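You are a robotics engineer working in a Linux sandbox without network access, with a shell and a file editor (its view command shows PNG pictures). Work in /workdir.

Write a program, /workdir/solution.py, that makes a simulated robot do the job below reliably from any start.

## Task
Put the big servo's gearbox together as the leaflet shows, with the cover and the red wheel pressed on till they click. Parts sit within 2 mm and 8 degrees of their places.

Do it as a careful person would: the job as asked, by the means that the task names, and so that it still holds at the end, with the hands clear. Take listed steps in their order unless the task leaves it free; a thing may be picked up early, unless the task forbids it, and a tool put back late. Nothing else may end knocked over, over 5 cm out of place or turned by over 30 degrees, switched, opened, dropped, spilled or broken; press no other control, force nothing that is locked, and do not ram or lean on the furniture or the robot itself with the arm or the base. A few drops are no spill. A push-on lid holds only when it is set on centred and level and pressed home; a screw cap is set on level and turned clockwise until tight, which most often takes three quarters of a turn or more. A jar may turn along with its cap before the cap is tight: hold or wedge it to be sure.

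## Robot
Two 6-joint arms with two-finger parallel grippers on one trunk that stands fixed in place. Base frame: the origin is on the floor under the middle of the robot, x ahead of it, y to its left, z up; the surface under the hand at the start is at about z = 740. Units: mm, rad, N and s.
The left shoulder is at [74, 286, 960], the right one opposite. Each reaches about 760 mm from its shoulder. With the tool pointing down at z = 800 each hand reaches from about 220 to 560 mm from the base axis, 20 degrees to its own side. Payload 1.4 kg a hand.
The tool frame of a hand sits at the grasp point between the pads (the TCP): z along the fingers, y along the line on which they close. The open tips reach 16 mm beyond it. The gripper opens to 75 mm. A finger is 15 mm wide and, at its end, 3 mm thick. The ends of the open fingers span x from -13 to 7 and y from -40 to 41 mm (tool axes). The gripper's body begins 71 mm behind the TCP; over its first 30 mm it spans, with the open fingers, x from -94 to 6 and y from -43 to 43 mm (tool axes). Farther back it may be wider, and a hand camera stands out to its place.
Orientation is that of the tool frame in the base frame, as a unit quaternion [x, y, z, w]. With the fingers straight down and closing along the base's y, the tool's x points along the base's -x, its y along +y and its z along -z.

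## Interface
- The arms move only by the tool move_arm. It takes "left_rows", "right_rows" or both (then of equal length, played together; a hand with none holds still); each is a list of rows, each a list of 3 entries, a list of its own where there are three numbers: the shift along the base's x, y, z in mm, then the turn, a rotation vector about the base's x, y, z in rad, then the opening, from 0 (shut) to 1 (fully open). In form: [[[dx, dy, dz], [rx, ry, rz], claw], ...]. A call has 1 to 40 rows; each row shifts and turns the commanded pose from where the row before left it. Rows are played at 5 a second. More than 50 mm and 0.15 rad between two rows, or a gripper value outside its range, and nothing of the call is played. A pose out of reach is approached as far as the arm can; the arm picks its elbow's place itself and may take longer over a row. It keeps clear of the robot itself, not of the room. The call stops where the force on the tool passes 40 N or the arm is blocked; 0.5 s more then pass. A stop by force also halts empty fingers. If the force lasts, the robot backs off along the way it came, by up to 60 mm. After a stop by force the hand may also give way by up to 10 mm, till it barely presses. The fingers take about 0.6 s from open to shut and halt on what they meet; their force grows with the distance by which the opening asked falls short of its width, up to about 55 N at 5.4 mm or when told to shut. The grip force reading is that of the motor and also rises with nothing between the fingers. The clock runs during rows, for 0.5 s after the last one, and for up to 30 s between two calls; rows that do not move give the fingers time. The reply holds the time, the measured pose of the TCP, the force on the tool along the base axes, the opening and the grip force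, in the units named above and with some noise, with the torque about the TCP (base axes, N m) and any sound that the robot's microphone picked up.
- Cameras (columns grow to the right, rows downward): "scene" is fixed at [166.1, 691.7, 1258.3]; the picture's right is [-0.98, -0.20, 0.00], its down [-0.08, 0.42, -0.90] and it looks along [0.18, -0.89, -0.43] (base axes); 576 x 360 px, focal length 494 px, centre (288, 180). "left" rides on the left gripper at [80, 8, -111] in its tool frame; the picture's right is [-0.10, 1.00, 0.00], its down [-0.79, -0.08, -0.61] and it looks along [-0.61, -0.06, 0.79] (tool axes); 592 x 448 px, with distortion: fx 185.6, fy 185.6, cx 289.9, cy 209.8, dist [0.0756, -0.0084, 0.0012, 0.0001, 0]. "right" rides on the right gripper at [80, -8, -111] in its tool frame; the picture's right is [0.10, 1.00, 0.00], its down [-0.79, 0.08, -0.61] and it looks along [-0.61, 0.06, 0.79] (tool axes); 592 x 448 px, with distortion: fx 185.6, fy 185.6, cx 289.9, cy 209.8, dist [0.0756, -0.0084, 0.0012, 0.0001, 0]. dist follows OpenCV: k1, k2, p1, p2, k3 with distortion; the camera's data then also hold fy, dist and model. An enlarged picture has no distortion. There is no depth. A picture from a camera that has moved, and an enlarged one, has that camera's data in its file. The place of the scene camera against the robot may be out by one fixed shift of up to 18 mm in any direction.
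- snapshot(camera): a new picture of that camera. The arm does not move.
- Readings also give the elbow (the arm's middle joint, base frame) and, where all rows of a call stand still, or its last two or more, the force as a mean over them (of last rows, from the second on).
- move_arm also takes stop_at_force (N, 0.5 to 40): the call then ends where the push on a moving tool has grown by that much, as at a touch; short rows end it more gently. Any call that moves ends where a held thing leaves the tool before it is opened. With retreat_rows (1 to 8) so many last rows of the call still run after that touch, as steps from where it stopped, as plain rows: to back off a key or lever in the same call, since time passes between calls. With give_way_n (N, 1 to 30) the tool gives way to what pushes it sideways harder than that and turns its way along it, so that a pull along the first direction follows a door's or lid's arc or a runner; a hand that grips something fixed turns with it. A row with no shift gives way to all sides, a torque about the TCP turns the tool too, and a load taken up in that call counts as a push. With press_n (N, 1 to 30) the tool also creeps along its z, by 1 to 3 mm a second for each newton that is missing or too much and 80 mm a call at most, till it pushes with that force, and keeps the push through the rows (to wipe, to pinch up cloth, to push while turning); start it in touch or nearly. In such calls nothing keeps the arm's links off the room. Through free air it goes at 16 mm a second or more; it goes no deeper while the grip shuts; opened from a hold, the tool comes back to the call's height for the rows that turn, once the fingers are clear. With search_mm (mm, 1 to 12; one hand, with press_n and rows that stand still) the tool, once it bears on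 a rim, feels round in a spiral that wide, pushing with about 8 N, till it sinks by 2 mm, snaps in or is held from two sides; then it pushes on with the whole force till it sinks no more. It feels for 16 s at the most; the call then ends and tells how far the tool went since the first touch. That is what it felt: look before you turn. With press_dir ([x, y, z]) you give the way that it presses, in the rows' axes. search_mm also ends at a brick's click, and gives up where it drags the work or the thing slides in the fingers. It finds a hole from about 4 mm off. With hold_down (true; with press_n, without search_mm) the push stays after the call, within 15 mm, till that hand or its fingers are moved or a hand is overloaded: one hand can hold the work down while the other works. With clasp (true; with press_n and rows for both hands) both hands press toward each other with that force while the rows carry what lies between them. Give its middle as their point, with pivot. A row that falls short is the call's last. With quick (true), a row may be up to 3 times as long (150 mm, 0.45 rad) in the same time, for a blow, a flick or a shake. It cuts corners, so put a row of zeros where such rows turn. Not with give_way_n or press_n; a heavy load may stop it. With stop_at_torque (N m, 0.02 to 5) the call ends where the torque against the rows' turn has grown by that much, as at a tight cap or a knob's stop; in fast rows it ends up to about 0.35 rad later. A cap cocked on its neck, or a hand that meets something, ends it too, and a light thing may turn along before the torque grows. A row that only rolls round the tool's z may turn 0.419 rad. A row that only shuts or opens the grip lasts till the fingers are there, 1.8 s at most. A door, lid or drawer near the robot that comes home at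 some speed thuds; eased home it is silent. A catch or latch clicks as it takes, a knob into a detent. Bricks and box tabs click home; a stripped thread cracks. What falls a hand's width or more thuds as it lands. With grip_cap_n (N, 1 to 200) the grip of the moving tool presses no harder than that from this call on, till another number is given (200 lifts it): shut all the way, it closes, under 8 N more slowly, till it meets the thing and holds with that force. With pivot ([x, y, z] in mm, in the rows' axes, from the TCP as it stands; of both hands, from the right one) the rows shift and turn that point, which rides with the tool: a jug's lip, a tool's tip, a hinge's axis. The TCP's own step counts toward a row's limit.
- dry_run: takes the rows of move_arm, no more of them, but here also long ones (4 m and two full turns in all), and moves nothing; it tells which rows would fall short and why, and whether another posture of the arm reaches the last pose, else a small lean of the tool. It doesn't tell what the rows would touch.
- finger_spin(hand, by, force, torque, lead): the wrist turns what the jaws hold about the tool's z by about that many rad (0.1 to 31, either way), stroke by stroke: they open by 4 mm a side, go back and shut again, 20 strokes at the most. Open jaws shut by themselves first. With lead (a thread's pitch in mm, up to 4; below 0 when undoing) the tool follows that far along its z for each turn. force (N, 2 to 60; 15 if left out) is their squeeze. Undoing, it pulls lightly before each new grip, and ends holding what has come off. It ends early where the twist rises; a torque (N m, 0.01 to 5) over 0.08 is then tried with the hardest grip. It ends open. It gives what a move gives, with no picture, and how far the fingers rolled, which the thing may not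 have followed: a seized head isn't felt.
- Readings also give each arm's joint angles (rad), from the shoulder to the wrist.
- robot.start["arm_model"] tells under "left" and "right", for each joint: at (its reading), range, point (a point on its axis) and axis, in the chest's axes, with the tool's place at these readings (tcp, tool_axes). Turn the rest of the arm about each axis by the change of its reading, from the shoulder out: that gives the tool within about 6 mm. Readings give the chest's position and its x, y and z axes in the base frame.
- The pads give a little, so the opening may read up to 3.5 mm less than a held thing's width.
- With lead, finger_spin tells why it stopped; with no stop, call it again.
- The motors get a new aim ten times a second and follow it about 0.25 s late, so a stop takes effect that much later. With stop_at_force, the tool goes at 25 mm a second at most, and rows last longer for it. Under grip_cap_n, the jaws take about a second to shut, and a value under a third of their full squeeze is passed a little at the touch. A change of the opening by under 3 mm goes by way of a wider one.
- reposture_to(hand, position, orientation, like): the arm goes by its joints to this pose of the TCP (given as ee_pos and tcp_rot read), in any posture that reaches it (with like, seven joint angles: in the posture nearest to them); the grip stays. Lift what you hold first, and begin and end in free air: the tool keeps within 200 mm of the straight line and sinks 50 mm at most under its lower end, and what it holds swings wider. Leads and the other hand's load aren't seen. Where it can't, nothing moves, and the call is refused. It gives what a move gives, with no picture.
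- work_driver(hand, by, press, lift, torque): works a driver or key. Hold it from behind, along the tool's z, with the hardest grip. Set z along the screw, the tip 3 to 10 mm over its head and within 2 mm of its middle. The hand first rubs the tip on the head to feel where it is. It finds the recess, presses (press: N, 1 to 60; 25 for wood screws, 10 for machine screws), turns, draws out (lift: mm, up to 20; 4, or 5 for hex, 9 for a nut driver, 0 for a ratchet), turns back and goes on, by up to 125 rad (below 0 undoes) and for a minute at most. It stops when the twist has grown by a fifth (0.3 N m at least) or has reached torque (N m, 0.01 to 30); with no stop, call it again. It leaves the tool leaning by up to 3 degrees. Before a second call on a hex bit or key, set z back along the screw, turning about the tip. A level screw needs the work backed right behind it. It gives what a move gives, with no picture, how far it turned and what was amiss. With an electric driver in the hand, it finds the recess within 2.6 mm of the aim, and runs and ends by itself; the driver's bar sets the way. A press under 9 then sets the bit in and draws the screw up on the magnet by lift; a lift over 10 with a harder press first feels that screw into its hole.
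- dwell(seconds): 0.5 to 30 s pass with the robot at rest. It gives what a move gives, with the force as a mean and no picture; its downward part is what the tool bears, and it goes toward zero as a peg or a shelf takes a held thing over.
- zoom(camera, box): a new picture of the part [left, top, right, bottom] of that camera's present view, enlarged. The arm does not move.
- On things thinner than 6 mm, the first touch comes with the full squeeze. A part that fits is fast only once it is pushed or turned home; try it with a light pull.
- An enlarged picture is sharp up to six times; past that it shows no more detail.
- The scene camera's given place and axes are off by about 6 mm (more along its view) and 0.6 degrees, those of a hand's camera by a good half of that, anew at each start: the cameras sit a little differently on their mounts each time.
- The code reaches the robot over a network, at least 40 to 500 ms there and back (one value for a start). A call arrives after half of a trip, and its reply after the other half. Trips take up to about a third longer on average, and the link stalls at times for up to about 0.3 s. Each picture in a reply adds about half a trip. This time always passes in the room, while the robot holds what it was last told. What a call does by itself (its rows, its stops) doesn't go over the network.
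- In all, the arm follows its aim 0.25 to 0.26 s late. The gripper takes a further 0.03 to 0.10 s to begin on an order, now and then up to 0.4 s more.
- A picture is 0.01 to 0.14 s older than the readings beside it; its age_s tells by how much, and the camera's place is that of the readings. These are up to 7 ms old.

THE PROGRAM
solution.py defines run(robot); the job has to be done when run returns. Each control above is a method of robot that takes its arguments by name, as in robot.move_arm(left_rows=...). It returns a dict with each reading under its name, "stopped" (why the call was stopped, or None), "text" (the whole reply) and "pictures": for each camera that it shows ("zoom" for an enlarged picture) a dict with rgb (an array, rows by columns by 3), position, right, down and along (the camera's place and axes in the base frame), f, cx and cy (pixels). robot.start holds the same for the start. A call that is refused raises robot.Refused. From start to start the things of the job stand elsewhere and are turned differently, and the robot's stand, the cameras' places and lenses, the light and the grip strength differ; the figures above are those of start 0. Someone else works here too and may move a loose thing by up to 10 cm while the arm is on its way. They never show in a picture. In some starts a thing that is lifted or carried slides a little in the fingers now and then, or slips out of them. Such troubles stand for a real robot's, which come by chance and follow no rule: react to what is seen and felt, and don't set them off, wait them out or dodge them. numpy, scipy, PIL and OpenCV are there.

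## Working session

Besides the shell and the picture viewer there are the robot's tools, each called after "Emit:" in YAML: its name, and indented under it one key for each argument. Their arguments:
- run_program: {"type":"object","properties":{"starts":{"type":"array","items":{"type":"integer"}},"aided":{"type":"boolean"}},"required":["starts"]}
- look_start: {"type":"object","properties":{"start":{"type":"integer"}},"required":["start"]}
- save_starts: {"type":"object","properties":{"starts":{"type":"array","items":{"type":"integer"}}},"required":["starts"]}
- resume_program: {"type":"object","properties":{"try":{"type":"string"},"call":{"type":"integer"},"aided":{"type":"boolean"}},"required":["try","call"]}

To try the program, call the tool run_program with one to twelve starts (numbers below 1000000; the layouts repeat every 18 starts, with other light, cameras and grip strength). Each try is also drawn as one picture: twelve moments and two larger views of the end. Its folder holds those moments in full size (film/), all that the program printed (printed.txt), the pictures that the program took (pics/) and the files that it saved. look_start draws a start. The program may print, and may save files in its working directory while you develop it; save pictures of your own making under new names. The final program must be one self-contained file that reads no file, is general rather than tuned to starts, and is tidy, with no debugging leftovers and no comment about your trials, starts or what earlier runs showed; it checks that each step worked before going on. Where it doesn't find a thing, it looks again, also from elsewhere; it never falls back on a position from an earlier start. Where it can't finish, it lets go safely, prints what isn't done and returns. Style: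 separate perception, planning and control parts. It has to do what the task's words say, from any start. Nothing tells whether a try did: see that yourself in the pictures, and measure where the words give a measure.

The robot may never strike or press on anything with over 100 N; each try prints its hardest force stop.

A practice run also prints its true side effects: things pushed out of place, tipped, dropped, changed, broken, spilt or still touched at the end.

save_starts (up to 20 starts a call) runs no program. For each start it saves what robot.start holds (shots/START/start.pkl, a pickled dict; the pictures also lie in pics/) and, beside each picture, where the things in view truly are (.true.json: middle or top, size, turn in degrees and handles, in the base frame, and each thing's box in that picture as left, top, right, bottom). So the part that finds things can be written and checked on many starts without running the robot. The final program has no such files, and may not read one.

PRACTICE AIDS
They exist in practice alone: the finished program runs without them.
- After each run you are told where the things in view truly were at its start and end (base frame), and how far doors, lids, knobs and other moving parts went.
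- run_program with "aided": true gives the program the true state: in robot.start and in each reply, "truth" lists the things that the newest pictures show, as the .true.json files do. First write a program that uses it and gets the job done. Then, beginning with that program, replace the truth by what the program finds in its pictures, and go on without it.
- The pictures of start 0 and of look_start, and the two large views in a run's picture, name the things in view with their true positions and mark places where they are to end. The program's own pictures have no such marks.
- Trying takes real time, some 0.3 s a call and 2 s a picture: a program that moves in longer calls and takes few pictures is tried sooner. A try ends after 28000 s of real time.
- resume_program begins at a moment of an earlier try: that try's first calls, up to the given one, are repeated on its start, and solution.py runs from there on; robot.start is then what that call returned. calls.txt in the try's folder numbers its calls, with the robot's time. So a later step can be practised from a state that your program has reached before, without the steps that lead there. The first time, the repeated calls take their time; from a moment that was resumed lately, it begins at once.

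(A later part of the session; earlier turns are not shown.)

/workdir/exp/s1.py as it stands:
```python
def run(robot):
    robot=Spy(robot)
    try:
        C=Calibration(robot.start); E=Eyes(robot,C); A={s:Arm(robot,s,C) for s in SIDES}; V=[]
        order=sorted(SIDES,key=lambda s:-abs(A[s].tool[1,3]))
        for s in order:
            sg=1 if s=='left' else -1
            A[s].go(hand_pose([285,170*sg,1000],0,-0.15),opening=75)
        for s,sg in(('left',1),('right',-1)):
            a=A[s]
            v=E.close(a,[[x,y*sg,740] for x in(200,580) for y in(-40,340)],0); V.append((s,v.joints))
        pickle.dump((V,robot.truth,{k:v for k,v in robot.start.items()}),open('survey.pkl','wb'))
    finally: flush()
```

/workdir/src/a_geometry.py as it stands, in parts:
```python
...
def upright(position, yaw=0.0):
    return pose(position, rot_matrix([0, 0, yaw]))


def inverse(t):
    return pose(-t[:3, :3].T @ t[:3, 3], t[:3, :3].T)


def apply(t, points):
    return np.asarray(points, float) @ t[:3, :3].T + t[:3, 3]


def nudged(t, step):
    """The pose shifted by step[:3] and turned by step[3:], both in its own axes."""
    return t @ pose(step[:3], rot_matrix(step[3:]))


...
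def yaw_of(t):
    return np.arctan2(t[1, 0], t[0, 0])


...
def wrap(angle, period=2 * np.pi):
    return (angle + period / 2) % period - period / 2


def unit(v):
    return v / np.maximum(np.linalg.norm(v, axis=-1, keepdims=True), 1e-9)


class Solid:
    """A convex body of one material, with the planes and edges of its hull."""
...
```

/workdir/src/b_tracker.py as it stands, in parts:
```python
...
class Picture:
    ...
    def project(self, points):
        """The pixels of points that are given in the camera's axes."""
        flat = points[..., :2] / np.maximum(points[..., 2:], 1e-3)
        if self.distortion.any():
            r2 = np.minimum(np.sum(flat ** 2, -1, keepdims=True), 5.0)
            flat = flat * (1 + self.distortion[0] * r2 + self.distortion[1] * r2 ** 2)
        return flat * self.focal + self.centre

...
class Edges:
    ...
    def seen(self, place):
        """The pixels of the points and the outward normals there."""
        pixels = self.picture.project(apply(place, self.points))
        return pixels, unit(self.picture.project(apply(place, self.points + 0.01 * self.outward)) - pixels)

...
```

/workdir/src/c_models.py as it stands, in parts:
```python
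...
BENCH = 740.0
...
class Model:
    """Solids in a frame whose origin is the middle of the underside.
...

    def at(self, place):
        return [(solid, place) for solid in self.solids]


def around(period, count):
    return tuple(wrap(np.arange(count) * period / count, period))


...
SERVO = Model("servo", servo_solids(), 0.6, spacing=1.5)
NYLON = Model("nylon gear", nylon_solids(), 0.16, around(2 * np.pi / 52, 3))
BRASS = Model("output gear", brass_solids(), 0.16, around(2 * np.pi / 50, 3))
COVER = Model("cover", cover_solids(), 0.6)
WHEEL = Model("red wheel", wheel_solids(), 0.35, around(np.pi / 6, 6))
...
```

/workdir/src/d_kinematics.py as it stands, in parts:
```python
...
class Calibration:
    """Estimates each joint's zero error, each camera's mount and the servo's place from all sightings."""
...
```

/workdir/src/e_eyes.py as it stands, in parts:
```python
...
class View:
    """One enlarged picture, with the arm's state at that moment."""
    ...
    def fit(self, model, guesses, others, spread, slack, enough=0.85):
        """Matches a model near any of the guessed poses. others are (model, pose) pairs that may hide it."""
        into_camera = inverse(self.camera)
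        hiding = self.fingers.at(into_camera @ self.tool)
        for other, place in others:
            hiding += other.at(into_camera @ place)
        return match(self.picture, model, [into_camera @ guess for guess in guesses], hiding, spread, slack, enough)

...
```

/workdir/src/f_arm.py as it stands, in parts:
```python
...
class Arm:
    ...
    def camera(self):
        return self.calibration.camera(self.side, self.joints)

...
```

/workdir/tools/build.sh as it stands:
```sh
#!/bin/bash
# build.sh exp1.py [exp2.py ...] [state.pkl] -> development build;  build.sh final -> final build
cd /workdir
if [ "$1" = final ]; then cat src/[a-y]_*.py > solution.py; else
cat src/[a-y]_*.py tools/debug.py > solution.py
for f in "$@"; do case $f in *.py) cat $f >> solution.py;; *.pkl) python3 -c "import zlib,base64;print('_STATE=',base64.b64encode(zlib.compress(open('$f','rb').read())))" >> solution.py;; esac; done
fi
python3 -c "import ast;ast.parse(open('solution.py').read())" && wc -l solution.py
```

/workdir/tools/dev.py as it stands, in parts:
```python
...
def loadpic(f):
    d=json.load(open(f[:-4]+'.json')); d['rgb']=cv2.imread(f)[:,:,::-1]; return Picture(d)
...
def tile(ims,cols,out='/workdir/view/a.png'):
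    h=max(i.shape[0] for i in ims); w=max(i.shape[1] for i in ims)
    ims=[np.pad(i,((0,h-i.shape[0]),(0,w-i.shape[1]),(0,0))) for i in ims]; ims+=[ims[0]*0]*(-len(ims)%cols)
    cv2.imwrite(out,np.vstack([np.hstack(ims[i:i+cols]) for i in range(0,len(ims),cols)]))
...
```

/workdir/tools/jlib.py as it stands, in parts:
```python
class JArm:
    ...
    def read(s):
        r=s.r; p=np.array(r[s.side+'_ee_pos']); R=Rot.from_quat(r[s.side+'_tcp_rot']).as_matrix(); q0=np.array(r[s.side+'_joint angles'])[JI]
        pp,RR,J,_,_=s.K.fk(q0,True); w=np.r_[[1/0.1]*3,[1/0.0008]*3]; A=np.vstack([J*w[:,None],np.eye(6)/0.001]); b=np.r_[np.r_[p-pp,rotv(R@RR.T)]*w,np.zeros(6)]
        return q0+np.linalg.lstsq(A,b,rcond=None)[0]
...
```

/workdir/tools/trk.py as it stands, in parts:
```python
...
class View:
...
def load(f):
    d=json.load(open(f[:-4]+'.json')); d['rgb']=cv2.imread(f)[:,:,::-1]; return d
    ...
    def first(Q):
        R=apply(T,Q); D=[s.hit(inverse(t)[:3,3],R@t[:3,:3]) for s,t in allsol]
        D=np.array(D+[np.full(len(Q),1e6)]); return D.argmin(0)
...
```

Emit:
run_program:
  starts: [18,19,20,21,22,23]
  aided: true

```text
start 18: the program ran to its end; ended at 4 s after 4 calls; force stops 0; side effects: none; picture: runs/025_start18/film.png
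truly, at the start (base frame, mm): nylon gear middle [367.0, -243.0, 746.0], turned -35.0 degrees; output gear middle [247.0, 86.0, 753.0], turned -67.0 degrees; gear cover middle [244.0, -28.0, 751.0], turned 28.0 degrees; servo wheel middle [459.0, -116.0, 745.0], turned -132.0 degrees; new propeller middle [345.0, -350.0, 746.0], turned 0.0 degrees; spinner nut middle [280.0, -415.0, 755.0], turned -90.0 degrees; cracked propeller middle [215.0, -490.0, 746.0], turned -90.0 degrees; leaflet middle [659.0, -6.0, 873.0], turned -103.0 degrees
truly, at the end (base frame, mm): nylon gear middle [367.0, -243.0, 746.0], turned -35.0 degrees; output gear middle [247.0, 86.0, 753.0], turned -67.0 degrees; gear cover middle [244.0, -28.0, 751.0], turned 28.0 degrees; servo wheel middle [459.0, -116.0, 745.0], turned -132.0 degrees; new propeller middle [345.0, -350.0, 746.0], turned 0.0 degrees; spinner nut middle [280.0, -415.0, 755.0], turned -90.0 degrees; cracked propeller middle [215.0, -490.0, 746.0], turned -90.0 degrees; leaflet middle [659.0, -6.0, 873.0], turned -103.0 degrees

start 19: the program ran to its end; ended at 4 s after 4 calls; force stops 0; side effects: none; picture: runs/025_start19/film.png
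truly, at the start (base frame, mm): nylon gear middle [364.0, 137.0, 746.0], turned -130.0 degrees; output gear middle [253.0, 131.0, 753.0], turned -154.0 degrees; gear cover middle [343.0, -61.0, 751.0], turned 88.0 degrees; servo wheel middle [475.0, -87.0, 745.0], turned 116.0 degrees; new propeller middle [395.0, -250.0, 746.0], turned 0.0 degrees; spinner nut middle [330.0, -315.0, 755.0], turned -90.0 degrees; cracked propeller middle [265.0, -390.0, 746.0], turned -90.0 degrees; leaflet middle [654.0, 98.0, 873.0], turned -87.0 degrees
truly, at the end (base frame, mm): nylon gear middle [364.0, 137.0, 746.0], turned -130.0 degrees; output gear middle [253.0, 131.0, 753.0], turned -154.0 degrees; gear cover middle [343.0, -61.0, 751.0], turned 88.0 degrees; servo wheel middle [475.0, -87.0, 745.0], turned 116.0 degrees; new propeller middle [395.0, -250.0, 746.0], turned 0.0 degrees; spinner nut middle [330.0, -315.0, 755.0], turned -90.0 degrees; cracked propeller middle [265.0, -390.0, 746.0], turned -90.0 degrees; leaflet middle [654.0, 98.0, 873.0], turned -87.0 degrees

start 20: the program ran to its end; ended at 4 s after 4 calls; force stops 0; side effects: none; picture: runs/025_start20/film.png
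truly, at the start (base frame, mm): nylon gear middle [449.0, -1.0, 746.0], turned -82.0 degrees; output gear middle [427.0, -132.0, 753.0], turned 44.0 degrees; gear cover middle [286.0, -46.0, 751.0], turned -3.0 degrees; servo wheel middle [277.0, 43.0, 745.0], turned -145.0 degrees; new propeller middle [345.0, -350.0, 746.0], turned 0.0 degrees; spinner nut middle [280.0, -415.0, 755.0], turned -90.0 degrees; leaflet middle [608.0, -29.0, 873.0], turned -97.0 degrees; cracked propeller middle [215.0, -490.0, 746.0], turned -90.0 degrees
truly, at the end (base frame, mm): nylon gear middle [449.0, -1.0, 746.0], turned -82.0 degrees; output gear middle [427.0, -132.0, 753.0], turned 44.0 degrees; gear cover middle [286.0, -46.0, 751.0], turned -3.0 degrees; servo wheel middle [277.0, 43.0, 745.0], turned -145.0 degrees; new propeller middle [345.0, -350.0, 746.0], turned 0.0 degrees; spinner nut middle [280.0, -415.0, 755.0], turned -90.0 degrees; leaflet middle [608.0, -29.0, 873.0], turned -97.0 degrees; cracked propeller middle [215.0, -490.0, 746.0], turned -90.0 degrees

start 21: the program ran to its end; ended at 6 s after 4 calls; force stops 0; side effects: none; picture: runs/025_start21/film.png
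truly, at the start (base frame, mm): nylon gear middle [463.0, 45.0, 746.0], turned -131.0 degrees; output gear middle [487.0, 230.0, 753.0], turned 122.0 degrees; gear cover middle [284.0, -7.0, 751.0], turned 2.0 degrees; servo wheel middle [249.0, -81.0, 745.0], turned 23.0 degrees; new propeller middle [345.0, -300.0, 746.0], turned 0.0 degrees; spinner nut middle [280.0, -365.0, 755.0], turned -90.0 degrees; leaflet middle [650.0, 47.0, 873.0], turned -85.0 degrees
truly, at the end (base frame, mm): nylon gear middle [463.0, 45.0, 746.0], turned -131.0 degrees; output gear middle [487.0, 230.0, 753.0], turned 122.0 degrees; gear cover middle [284.0, -7.0, 751.0], turned 2.0 degrees; servo wheel middle [249.0, -81.0, 745.0], turned 23.0 degrees; new propeller middle [345.0, -300.0, 746.0], turned 0.0 degrees; spinner nut middle [280.0, -365.0, 755.0], turned -90.0 degrees; cracked propeller middle [215.0, -440.0, 746.0], turned -90.0 degrees; leaflet middle [650.0, 47.0, 873.0], turned -85.0 degrees

start 22: the program ran to its end; ended at 5 s after 4 calls; force stops 0; side effects: none; picture: runs/025_start22/film.png
truly, at the start (base frame, mm): nylon gear middle [336.0, 87.0, 746.0], turned -97.0 degrees; output gear middle [251.0, -38.0, 753.0], turned 142.0 degrees; gear cover middle [392.0, -179.0, 751.0], turned 117.0 degrees; servo wheel middle [475.0, -69.0, 745.0], turned -54.0 degrees; new propeller middle [345.0, -350.0, 746.0], turned 0.0 degrees; spinner nut middle [280.0, -415.0, 755.0], turned -90.0 degrees; leaflet middle [660.0, 7.0, 873.0], turned -91.0 degrees; cracked propeller middle [215.0, -490.0, 746.0], turned -90.0 degrees
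truly, at the end (base frame, mm): nylon gear middle [336.0, 87.0, 746.0], turned -97.0 degrees; output gear middle [251.0, -38.0, 753.0], turned 142.0 degrees; gear cover middle [392.0, -179.0, 751.0], turned 117.0 degrees; servo wheel middle [475.0, -69.0, 745.0], turned -54.0 degrees; new propeller middle [345.0, -350.0, 746.0], turned 0.0 degrees; spinner nut middle [280.0, -415.0, 755.0], turned -90.0 degrees; cracked propeller middle [215.0, -490.0, 746.0], turned -90.0 degrees; leaflet middle [660.0, 7.0, 873.0], turned -91.0 degrees

start 23: the program ran to its end; ended at 4 s after 4 calls; force stops 0; side effects: none; picture: runs/025_start23/film.png
truly, at the start (base frame, mm): nylon gear middle [227.0, 57.0, 746.0], turned 66.0 degrees; output gear middle [337.0, 84.0, 753.0], turned -85.0 degrees; gear cover middle [234.0, -36.0, 751.0], turned -83.0 degrees; servo wheel middle [305.0, -82.0, 745.0], turned 106.0 degrees; new propeller middle [345.0, -350.0, 746.0], turned 0.0 degrees; spinner nut middle [280.0, -415.0, 755.0], turned -90.0 degrees; leaflet middle [610.0, -19.0, 873.0], turned -89.0 degrees; cracked propeller middle [215.0, -490.0, 746.0], turned -90.0 degrees
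truly, at the end (base frame, mm): nylon gear middle [227.0, 57.0, 746.0], turned 66.0 degrees; output gear middle [337.0, 84.0, 753.0], turned -85.0 degrees; gear cover middle [234.0, -36.0, 751.0], turned -83.0 degrees; servo wheel middle [305.0, -82.0, 745.0], turned 106.0 degrees; new propeller middle [345.0, -350.0, 746.0], turned 0.0 degrees; spinner nut middle [280.0, -415.0, 755.0], turned -90.0 degrees; leaflet middle [610.0, -19.0, 873.0], turned -89.0 degrees; cracked propeller middle [215.0, -490.0, 746.0], turned -90.0 degrees
```

```bash
cd /workdir && cat > tools/surv.py <<'E'
exec(open('/workdir/tools/dev.py').read())
def survey(d):
    V,T,start=pickle.load(open(d+'/survey.pkl','rb')); C=Calibration(start)
    f=sorted(glob.glob(d+'/pics/*zoom*.png'))
    return [View(loadpic(x),s,q,75,C) for x,(s,q) in zip(f,V)],T,start
E
python3 - <<'E'
exec(open('/workdir/tools/surv.py').read())
ims=[]
for d in sorted(glob.glob('runs/025*'))[:4]:
    V,T,st=survey(d)
    for v in V: ims.append(v.picture.rgb[:,:,::-1].astype(np.uint8)); print(v.picture.focal)
tile(ims,4)
E
```

```text
386.6
382.6
384.9
386.2
383.0
385.4
389.5
385.8
```

View /workdir/view/a.png

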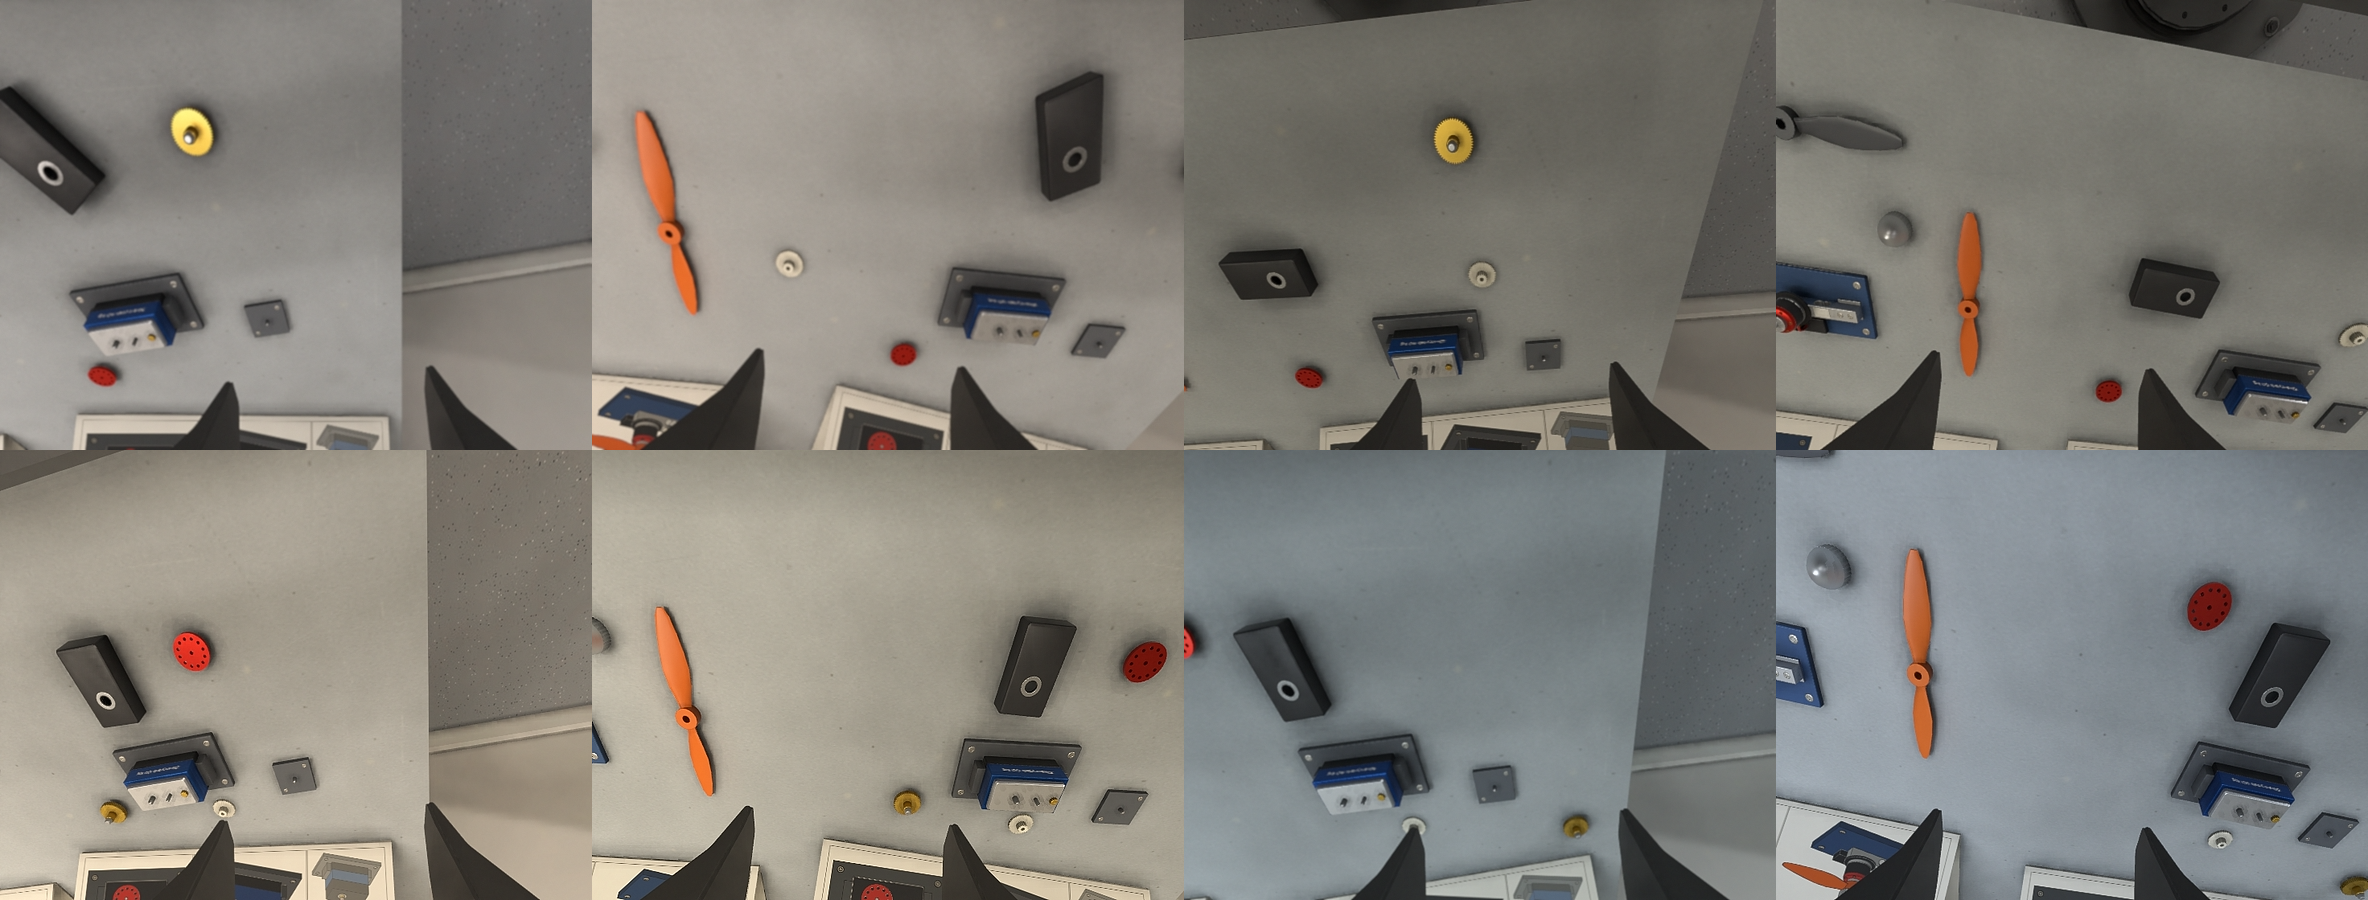

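```bash
cd /workdir && python3 - <<'E'
s=open('src/c_models.py').read()
s=s.replace('''    def at(self, place):
        return [(solid, place) for solid in self.solids]
''','''    def at(self, place):
        return [(solid, place) for solid in self.solids]

    def plain(self):
        """The model as it looks from afar, where teeth and small holes blur."""
        return Model(self.name, [Solid(s.material, s.points) for s in self.solids if s.material not in ("hole", "bore")], 0.6)
''')
open('src/c_models.py','w').write(s)
E
cat > src/g_search.py <<'E'


# ======================================================================================
# Perception: searching the bench
# ======================================================================================

def ramp(values, low, high):
    return np.clip((values - low) / (high - low), 0, 1)


class TopView:
    """A view redrawn from straight above, with how much each cell looks like each material."""

    STEP = 2.0
    CELLS = np.stack(np.meshgrid(np.arange(130, 660, STEP), np.arange(-420, 421, STEP), indexing="ij"), -1)
    CORE = (np.abs(CELLS - [360, -30]) < [170, 230]).all(-1)
    LEVEL = BENCH + 10
    FOOTPRINTS = {"servo": (56, 32), "cover": (36, 20), "red wheel": (15,), "output gear": (14,), "nylon gear": (13,)}

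    def __init__(self, view, others=()):
        self.view, self.others = view, others
        picture, into_camera = view.picture, inverse(view.camera)
        clear = np.full(picture.rgb.shape[:2], 255, np.uint8)
        for model, place in [(view.fingers, view.tool), *others]:
            for solid in model.solids:
                corners = picture.project(apply(into_camera @ place, solid.points)).clip(-5000, 5000)
                cv2.fillConvexPoly(clear, cv2.convexHull(corners.astype(np.int32)), 0)
        points = apply(into_camera, np.dstack([self.CELLS, np.full(self.CORE.shape, self.LEVEL)]))
        pixels = picture.project(points).astype(np.float32)
        self.seen = (cv2.remap(cv2.erode(clear, np.ones((5, 5))), pixels, None, cv2.INTER_NEAREST) > 0) & (unit(points)[..., 2] > 0.45)
        rgb = cv2.remap(picture.rgb, pixels, None, cv2.INTER_LINEAR) + 4
        sample = rgb[self.seen & self.CORE] if (self.seen & self.CORE).sum() > 500 else rgb[self.seen]
        rgb = np.where(self.seen[..., None], rgb / np.median(sample, 0), 1) if len(sample) else np.ones_like(rgb)
        red, green, blue = np.moveaxis(rgb, -1, 0)
        light, colour = rgb.mean(-1), np.ptp(rgb, axis=-1) / rgb.max(-1)
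        local = cv2.medianBlur((np.clip(light, 0.7, 1.25) * 200).astype(np.uint8), 45) / 200
        grey = ramp(colour, 0.35, 0.2)
        self.blue = ramp(red / blue, 0.6, 0.4)
        self.looks = {"servo": np.maximum(ramp(light, 0.78, 0.62) * grey, 0.5 * self.blue),
                      "cover": ramp(light, 0.68, 0.5) * grey,
                      "red wheel": ramp(green / red, 0.48, 0.32) * ramp(red, 0.3, 0.45),
                      "output gear": ramp(blue / green, 0.75, 0.55) * ramp(green / red, 0.55, 0.68),
                      "nylon gear": ramp(light / local, 1.05, 1.15) * grey}
        self.cluttered = 1 - ramp(light, 0.58, 0.74) * ramp(light / local, 1.17, 1.08) * grey

    def _mean(self, values, size, yaw, inner=None, outer=0.0):
        """The mean of values over a footprint that is grown by outer, less the one that is grown by inner."""
        span = np.arange(-int((np.hypot.reduce(size) + outer) / self.STEP) - 1, 0) * self.STEP
        x, y = np.meshgrid(*[np.r_[span, 0, -span[::-1]]] * 2, indexing="ij")
        x, y = x * np.cos(yaw) + y * np.sin(yaw), y * np.cos(yaw) - x * np.sin(yaw)
        beyond = np.hypot(x, y) - size[0] if len(size) == 1 else np.maximum(np.abs(x) - size[0], np.abs(y) - size[1])
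        kernel = (beyond <= outer) & (True if inner is None else beyond > inner)
        return cv2.filter2D(values.astype(np.float32), -1, (kernel / kernel.sum()).astype(np.float32))

    def candidates(self, model, count=3):
        """Upright poses where a patch of the model's size and colour lies on the bare bench, the likeliest first."""
        size, looks = self.FOOTPRINTS[model.name], self.looks[model.name]
        yaws = [0.0] if len(size) == 1 else np.arange(0, np.pi, np.pi / 24)
        scores = np.array([self._mean(looks, size, yaw) - 0.8 * self._mean(self.cluttered, size, yaw, 6, 14) for yaw in yaws])
        score = scores.max(0)
        if model is SERVO:
            score *= ramp(self._mean(self.blue, (55,), 0), 0.01, 0.04)
        found = []
        while len(found) < count and score.max() > 0.15:
            cell = np.unravel_index(score.argmax(), score.shape)
            found.append((upright([*self.CELLS[cell], BENCH], yaws[scores[:, cell[0], cell[1]].argmax()]), score[cell]))
            score[np.linalg.norm(self.CELLS - self.CELLS[cell], axis=-1) < 1.5 * size[-1] + 10] = 0
        return found
E
cat > tools/t_search.py <<'E'
exec(open('/workdir/tools/surv.py').read())
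import time
N={'nylon gear':NYLON,'output gear':BRASS,'gear cover':COVER,'servo wheel':WHEEL}
for d in sorted(glob.glob(sys.argv[1])):
    V,T,st=survey(d)
    for v in V:
        t=time.time(); tv=TopView(v); c=tv.candidates(SERVO); out=f"{d[-7:]} {v.side[0]} servo "+' '.join(f"({p[0,3]:.0f},{p[1,3]:.0f},{np.degrees(yaw_of(p)):.0f}|{s:.2f})" for p,s in c); oth=[]
        if c:
            fs=[v.fit(SERVO,[nudged(c[0][0],[0,0,0,0,0,k])],(),(10,10,10,.06,.06,.1),20) for k in(0,np.pi)]; f=max(fs,key=lambda f:f.share); S=v.camera@f.place
            out+=f" fit {fs[0].share:.2f} {fs[1].share:.2f} {S[:3,3].round()} {np.degrees(yaw_of(S)):.0f}"
            if f.share>0.6: oth=[(SERVO,S)]
        tv=TopView(v,oth); out+='\n     '
        for n,M in N.items():
            out+=f" {n.split()[0][0] if M is not WHEEL else 'w'}:"
            for p,s in tv.candidates(M):
                e=np.linalg.norm(p[:2,3]-T[n]['centre'][:2])
                f=max([v.fit(M.plain(),[nudged(p,[0,0,0,0,0,k])],oth,(8,8,8,.03,.03,.1),12) for k in((0,np.pi) if M is COVER else(0,))],key=lambda f:f.share)
                out+=f"[{e:.0f}|{s:.2f}|{f.share:.2f}"+(f"|{np.degrees(wrap(yaw_of(v.camera@f.place)-np.radians(T[n]['yaw']+180))):.0f}" if M is COVER else '')+"]"
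        print(out,f'{time.time()-t:.1f}s')
E
python3 tools/t_search.py 'runs/025*'
```

```text
start18 l servo (374,-30,90|0.57) (360,28,112|0.26) fit 0.97 0.92 [382. -33. 739.] 93
      n:[503|0.71|0.45][256|0.68|0.29][342|0.65|0.49] o:[11|0.86|0.83] g:[6|0.73|0.98|2][366|0.49|0.73|-142][350|0.42|0.72|-125] w:[7|0.85|0.70] 5.4s
start18 r servo (382,-22,90|0.65) (378,-80,82|0.27) (360,32,112|0.18) fit 0.97 0.92 [388. -20. 742.] 90
      n:[146|0.89|0.16][275|0.72|0.54][210|0.67|0.51] o: g:[12|0.82|0.99|0][373|0.59|0.38|68][385|0.41|0.50|-32] w:[10|0.88|0.99] 4.7s
start19 l servo (426,72,90|0.64) (434,136,75|0.20) (418,14,82|0.17) fit 0.91 0.87 [433.  68. 737.] 89
      n:[226|0.78|0.55][267|0.69|0.70][295|0.68|0.40] o:[1|0.91|0.99] g:[7|0.90|1.00|-0][334|0.54|0.70|-14][306|0.48|0.51|166] w:[11|0.90|1.00] 5.1s
start19 r servo (464,102,90|0.62) (480,46,142|0.34) (416,-392,90|0.23) fit 0.90 0.91 [453.  88. 766.] -92
      n:[525|0.88|0.38][438|0.76|0.71][487|0.75|0.46] o: g:[31|0.90|1.00|-2][161|0.53|0.70|-180][355|0.38|0.41|-2] w:[34|0.98|1.00] 5.1s
start20 l servo (398,2,97|0.51) (590,48,75|0.25) (386,60,105|0.19) fit 0.97 0.93 [403.  -4. 731.] 96
      n:[330|0.75|0.49][298|0.70|0.43][291|0.69|0.55] o:[46|0.95|0.69] g:[30|0.86|0.98|5][314|0.47|0.38|71][286|0.43|0.20|-50] w:[19|0.93|1.00] 4.7s
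start20 r servo (402,0,90|0.59) (396,-58,75|0.22) fit 0.97 0.91 [397.  -5. 757.] 93
      n:[132|0.69|0.23][404|0.66|0.24][289|0.65|0.72] o:[36|0.94|1.00] g:[26|0.92|1.00|4][318|0.63|0.52|88][335|0.42|0.56|-1] w:[27|0.92|1.00] 4.7s
start21 l servo (390,12,90|0.51) (378,70,120|0.23) (346,-26,172|0.18) fit 0.97 0.91 [393.  12. 749.] 91
      n:[250|0.87|0.54][174|0.69|0.41][338|0.68|0.14] o:[7|0.94|0.98] g:[16|0.79|0.96|1][524|0.31|0.06|-137][211|0.24|0.29|0] w:[15|0.20|0.95] 3.4s
start21 r servo (394,48,90|0.57) (390,-10,82|0.30) (390,106,97|0.22) fit 0.97 0.91 [393.  41. 761.] 86
      n:[448|0.84|0.31][309|0.63|0.58][370|0.61|0.35] o:[76|0.79|0.74] g:[41|0.74|0.97|-4][259|0.50|0.44|-99][45|0.29|0.16|35] w:[35|0.99|0.99] 5.0s
start22 l servo (362,-4,90|0.60) (602,72,75|0.32) (368,60,75|0.22) fit 0.97 0.92 [369. -16. 725.] 88
      n:[326|0.70|0.38][254|0.70|0.41][297|0.69|0.40] o:[29|0.86|0.86] g:[49|0.77|0.96|-2][305|0.42|0.43|-50][180|0.38|0.49|-149] w:[44|0.85|0.47][139|0.20|0.82] 3.7s
start22 r servo (382,-16,105|0.62) (390,-74,90|0.20) fit 0.97 0.92 [391. -12. 745.] 93
      n:[313|0.73|0.46][527|0.67|0.42][280|0.64|0.46] o:[9|0.87|0.99] g:[24|0.92|1.00|3][40|0.36|0.34|-176][269|0.36|0.82|155] w:[24|0.57|1.00] 4.1s
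start23 l servo (378,-48,90|0.52) (400,6,15|0.22) fit 0.97 0.92 [381. -47. 746.] 89
      n:[13|0.68|1.00][306|0.68|0.46][295|0.68|0.46] o:[15|0.88|0.93] g:[7|0.76|1.00|-0][384|0.48|0.45|175][419|0.29|0.41|-6] w:[20|0.92|1.00] 3.6s
start23 r servo (376,-26,90|0.62) (376,-84,90|0.25) fit 0.97 0.91 [380. -22. 739.] 91
      n:[448|0.80|0.27][404|0.69|0.32][322|0.66|0.40] o:[10|0.94|0.97] g:[8|0.84|1.00|1][383|0.53|0.43|176][404|0.40|0.72|-99] w:[8|0.94|1.00] 3.5s
```

```bash
cd /workdir && cat > tools/v_search.py <<'E'
exec(open('/workdir/tools/surv.py').read())
ims=[]
for a in sys.argv[1:]:
    d,k=a.split(':'); V,T,st=survey(glob.glob(f'runs/*start{d}')[0]); v=V[int(k)]; tv=TopView(v)
    pix=v.picture.project(apply(inverse(v.camera),np.dstack([tv.CELLS,np.full(tv.CORE.shape,750)]))).astype(np.float32)
    im=(cv2.remap(v.picture.rgb,pix,None,1)*tv.seen[...,None]).astype(np.uint8)[:,:,::-1].copy()
    for p,s in tv.candidates(NYLON): cv2.circle(im,(int((p[1,3]+420)/2),int((p[0,3]-130)/2)),10,(0,255,0))
    ims+=[im,(np.dstack([tv.looks['nylon gear']]*3)*255).astype(np.uint8),(np.dstack([tv.cluttered]*3)*255).astype(np.uint8)]
tile(ims,3)
E
python3 tools/v_search.py 18:1 19:0 21:1
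```

```text
(no output)
```

View /workdir/view/a.png

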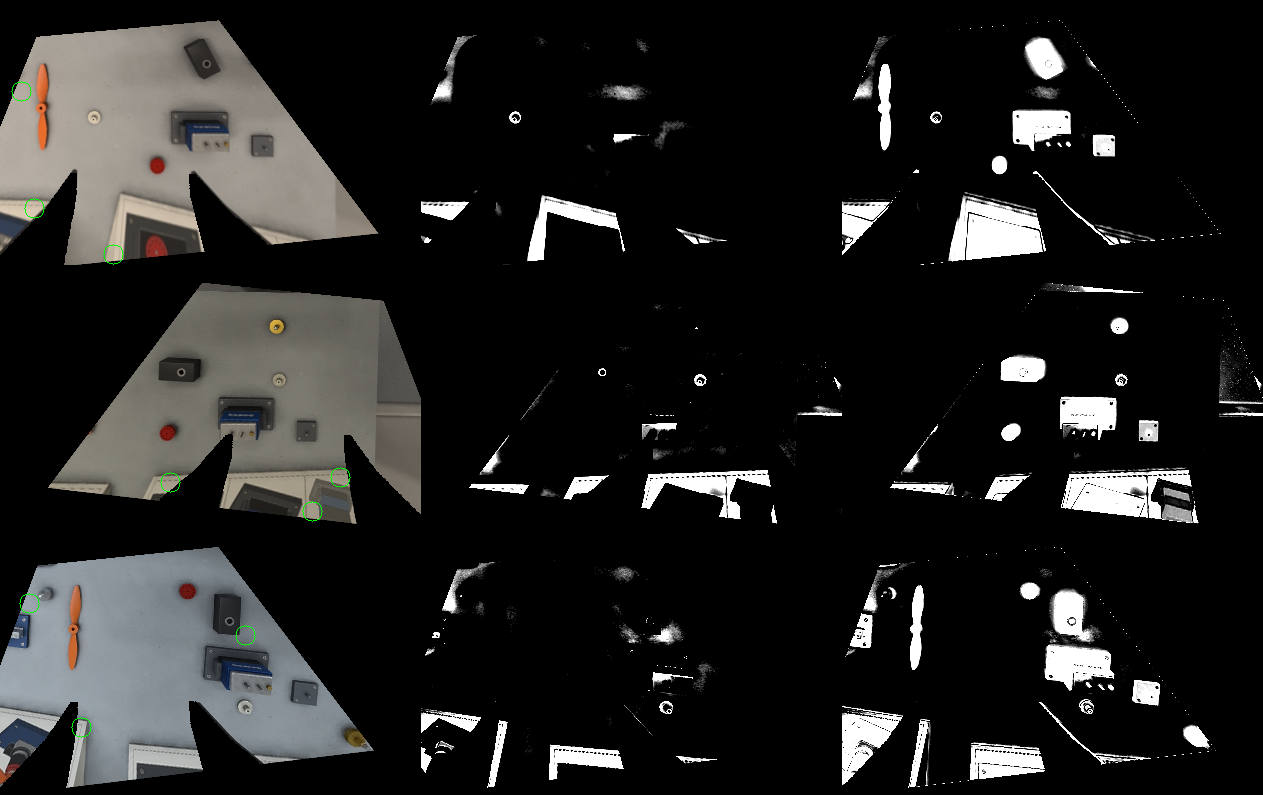

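```bash
cd /workdir && python3 - <<'E'
s=open('src/g_search.py').read()
s=s.replace('''        local = cv2.medianBlur((np.clip(light, 0.7, 1.25) * 200).astype(np.uint8), 45) / 200
        grey = ramp(colour, 0.35, 0.2)
''','''        grey = ramp(colour, 0.35, 0.2)
        bare = self.seen * grey * ramp(light, 0.72, 0.82) * ramp(light, 1.35, 1.25) + 1e-4
        local = cv2.GaussianBlur(bare * light, (0, 0), 9) / cv2.GaussianBlur(bare, (0, 0), 9)
''')
s=s.replace('''"nylon gear": ramp(light / local, 1.05, 1.15) * grey}''','''"nylon gear": cv2.dilate(ramp(light / local, 1.06, 1.14) * grey * self.seen, np.ones((2, 2)))}''')
s=s.replace('''        self.cluttered = 1 - ramp(light, 0.58, 0.74) * ramp(light / local, 1.17, 1.08) * grey
''','''        self.cluttered = np.where(self.seen, 1 - ramp(light, 0.58, 0.74) * ramp(light / local, 1.14, 1.06) * grey, 0.4)
''')
s=s.replace("self._mean(looks, size, yaw) - 0.8 * self._mean(self.cluttered, size, yaw, 6, 14)","self._mean(looks, size, yaw) - self._mean(self.cluttered, size, yaw, 6, 14)")
open('src/g_search.py','w').write(s)
E
python3 tools/t_search.py 'runs/025*' | grep -v servo | cut -c1-190; sed -i 's/\[285,170\*sg,1000\],0,-0.15/[295,170*sg,1010],0,-0.25/' exp/s1.py; tools/build.sh exp/s1.py
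```

```text
      n:[507|0.64|0.46][183|0.51|0.40][458|0.45|0.44] o:[11|0.85|0.83] g:[4|0.61|0.97|2][361|0.47|0.77|40][348|0.36|0.72|-125] w:[7|0.84|0.70] 5.6s
      n:[11|0.85|0.61][183|0.60|0.48][212|0.49|0.49] o: g:[12|0.78|0.99|0][379|0.45|0.51|148][365|0.43|0.60|48] w:[10|0.88|0.99] 5.4s
      n:[4|0.91|0.59][225|0.69|0.55][294|0.54|0.40] o:[1|0.91|0.99] g:[7|0.90|1.00|-0][41|0.35|0.40|-1][39|0.30|0.31|-180] w:[11|0.89|1.00] 5.3s
      n:[440|0.65|0.76][50|0.62|0.97][335|0.58|0.74] o: g:[31|0.89|1.00|-2][151|0.34|0.59|0][23|0.32|0.31|177] w:[34|0.95|1.00] 5.7s
      n:[39|0.69|0.60][267|0.64|0.38][242|0.64|0.53] o:[46|0.94|0.69] g:[30|0.84|0.98|5][314|0.29|0.40|70][33|0.22|0.35|-174] w:[19|0.93|1.00] 5.3s
      n:[44|0.65|1.00][239|0.61|0.52][202|0.61|0.42] o:[36|0.94|1.00] g:[26|0.91|1.00|4][227|0.36|0.36|96][316|0.33|0.52|88] w:[27|0.91|1.00] 5.7s
      n:[247|0.75|0.57][173|0.61|0.42][217|0.61|0.51] o:[7|0.94|0.98] g:[16|0.76|0.96|1][200|0.24|0.35|5][28|0.19|0.13|141] w: 5.0s
      n:[33|0.75|1.00][223|0.60|0.46][307|0.60|0.59] o:[74|0.65|0.78] g:[41|0.69|0.97|-4][249|0.46|0.35|-100][45|0.24|0.16|35] w:[35|0.98|0.99] 4.3s
      n:[26|0.81|0.56][254|0.67|0.41][227|0.66|0.42] o:[29|0.85|0.86] g:[50|0.64|0.96|-2][90|0.23|0.50|180][281|0.22|0.42|150] w:[44|0.85|0.47] 4.2s
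      n:[15|0.78|0.59][278|0.65|0.50][306|0.60|0.40] o:[9|0.87|0.99] g:[24|0.92|1.00|3][40|0.34|0.34|-176][292|0.30|0.31|67] w:[24|0.46|1.00] 3.9s
      n:[13|0.88|1.00][305|0.68|0.39][294|0.65|0.44] o:[15|0.88|0.93] g:[6|0.64|1.00|-0][382|0.25|0.49|175][210|0.22|0.33|176] w:[20|0.80|1.00] 3.8s
      n:[322|0.69|0.40][372|0.67|0.24][297|0.58|0.39] o:[10|0.94|0.97] g:[8|0.82|1.00|1][213|0.37|0.31|163][364|0.32|0.44|-85] w:[8|0.94|1.00] 3.5s
1188 solution.py
```

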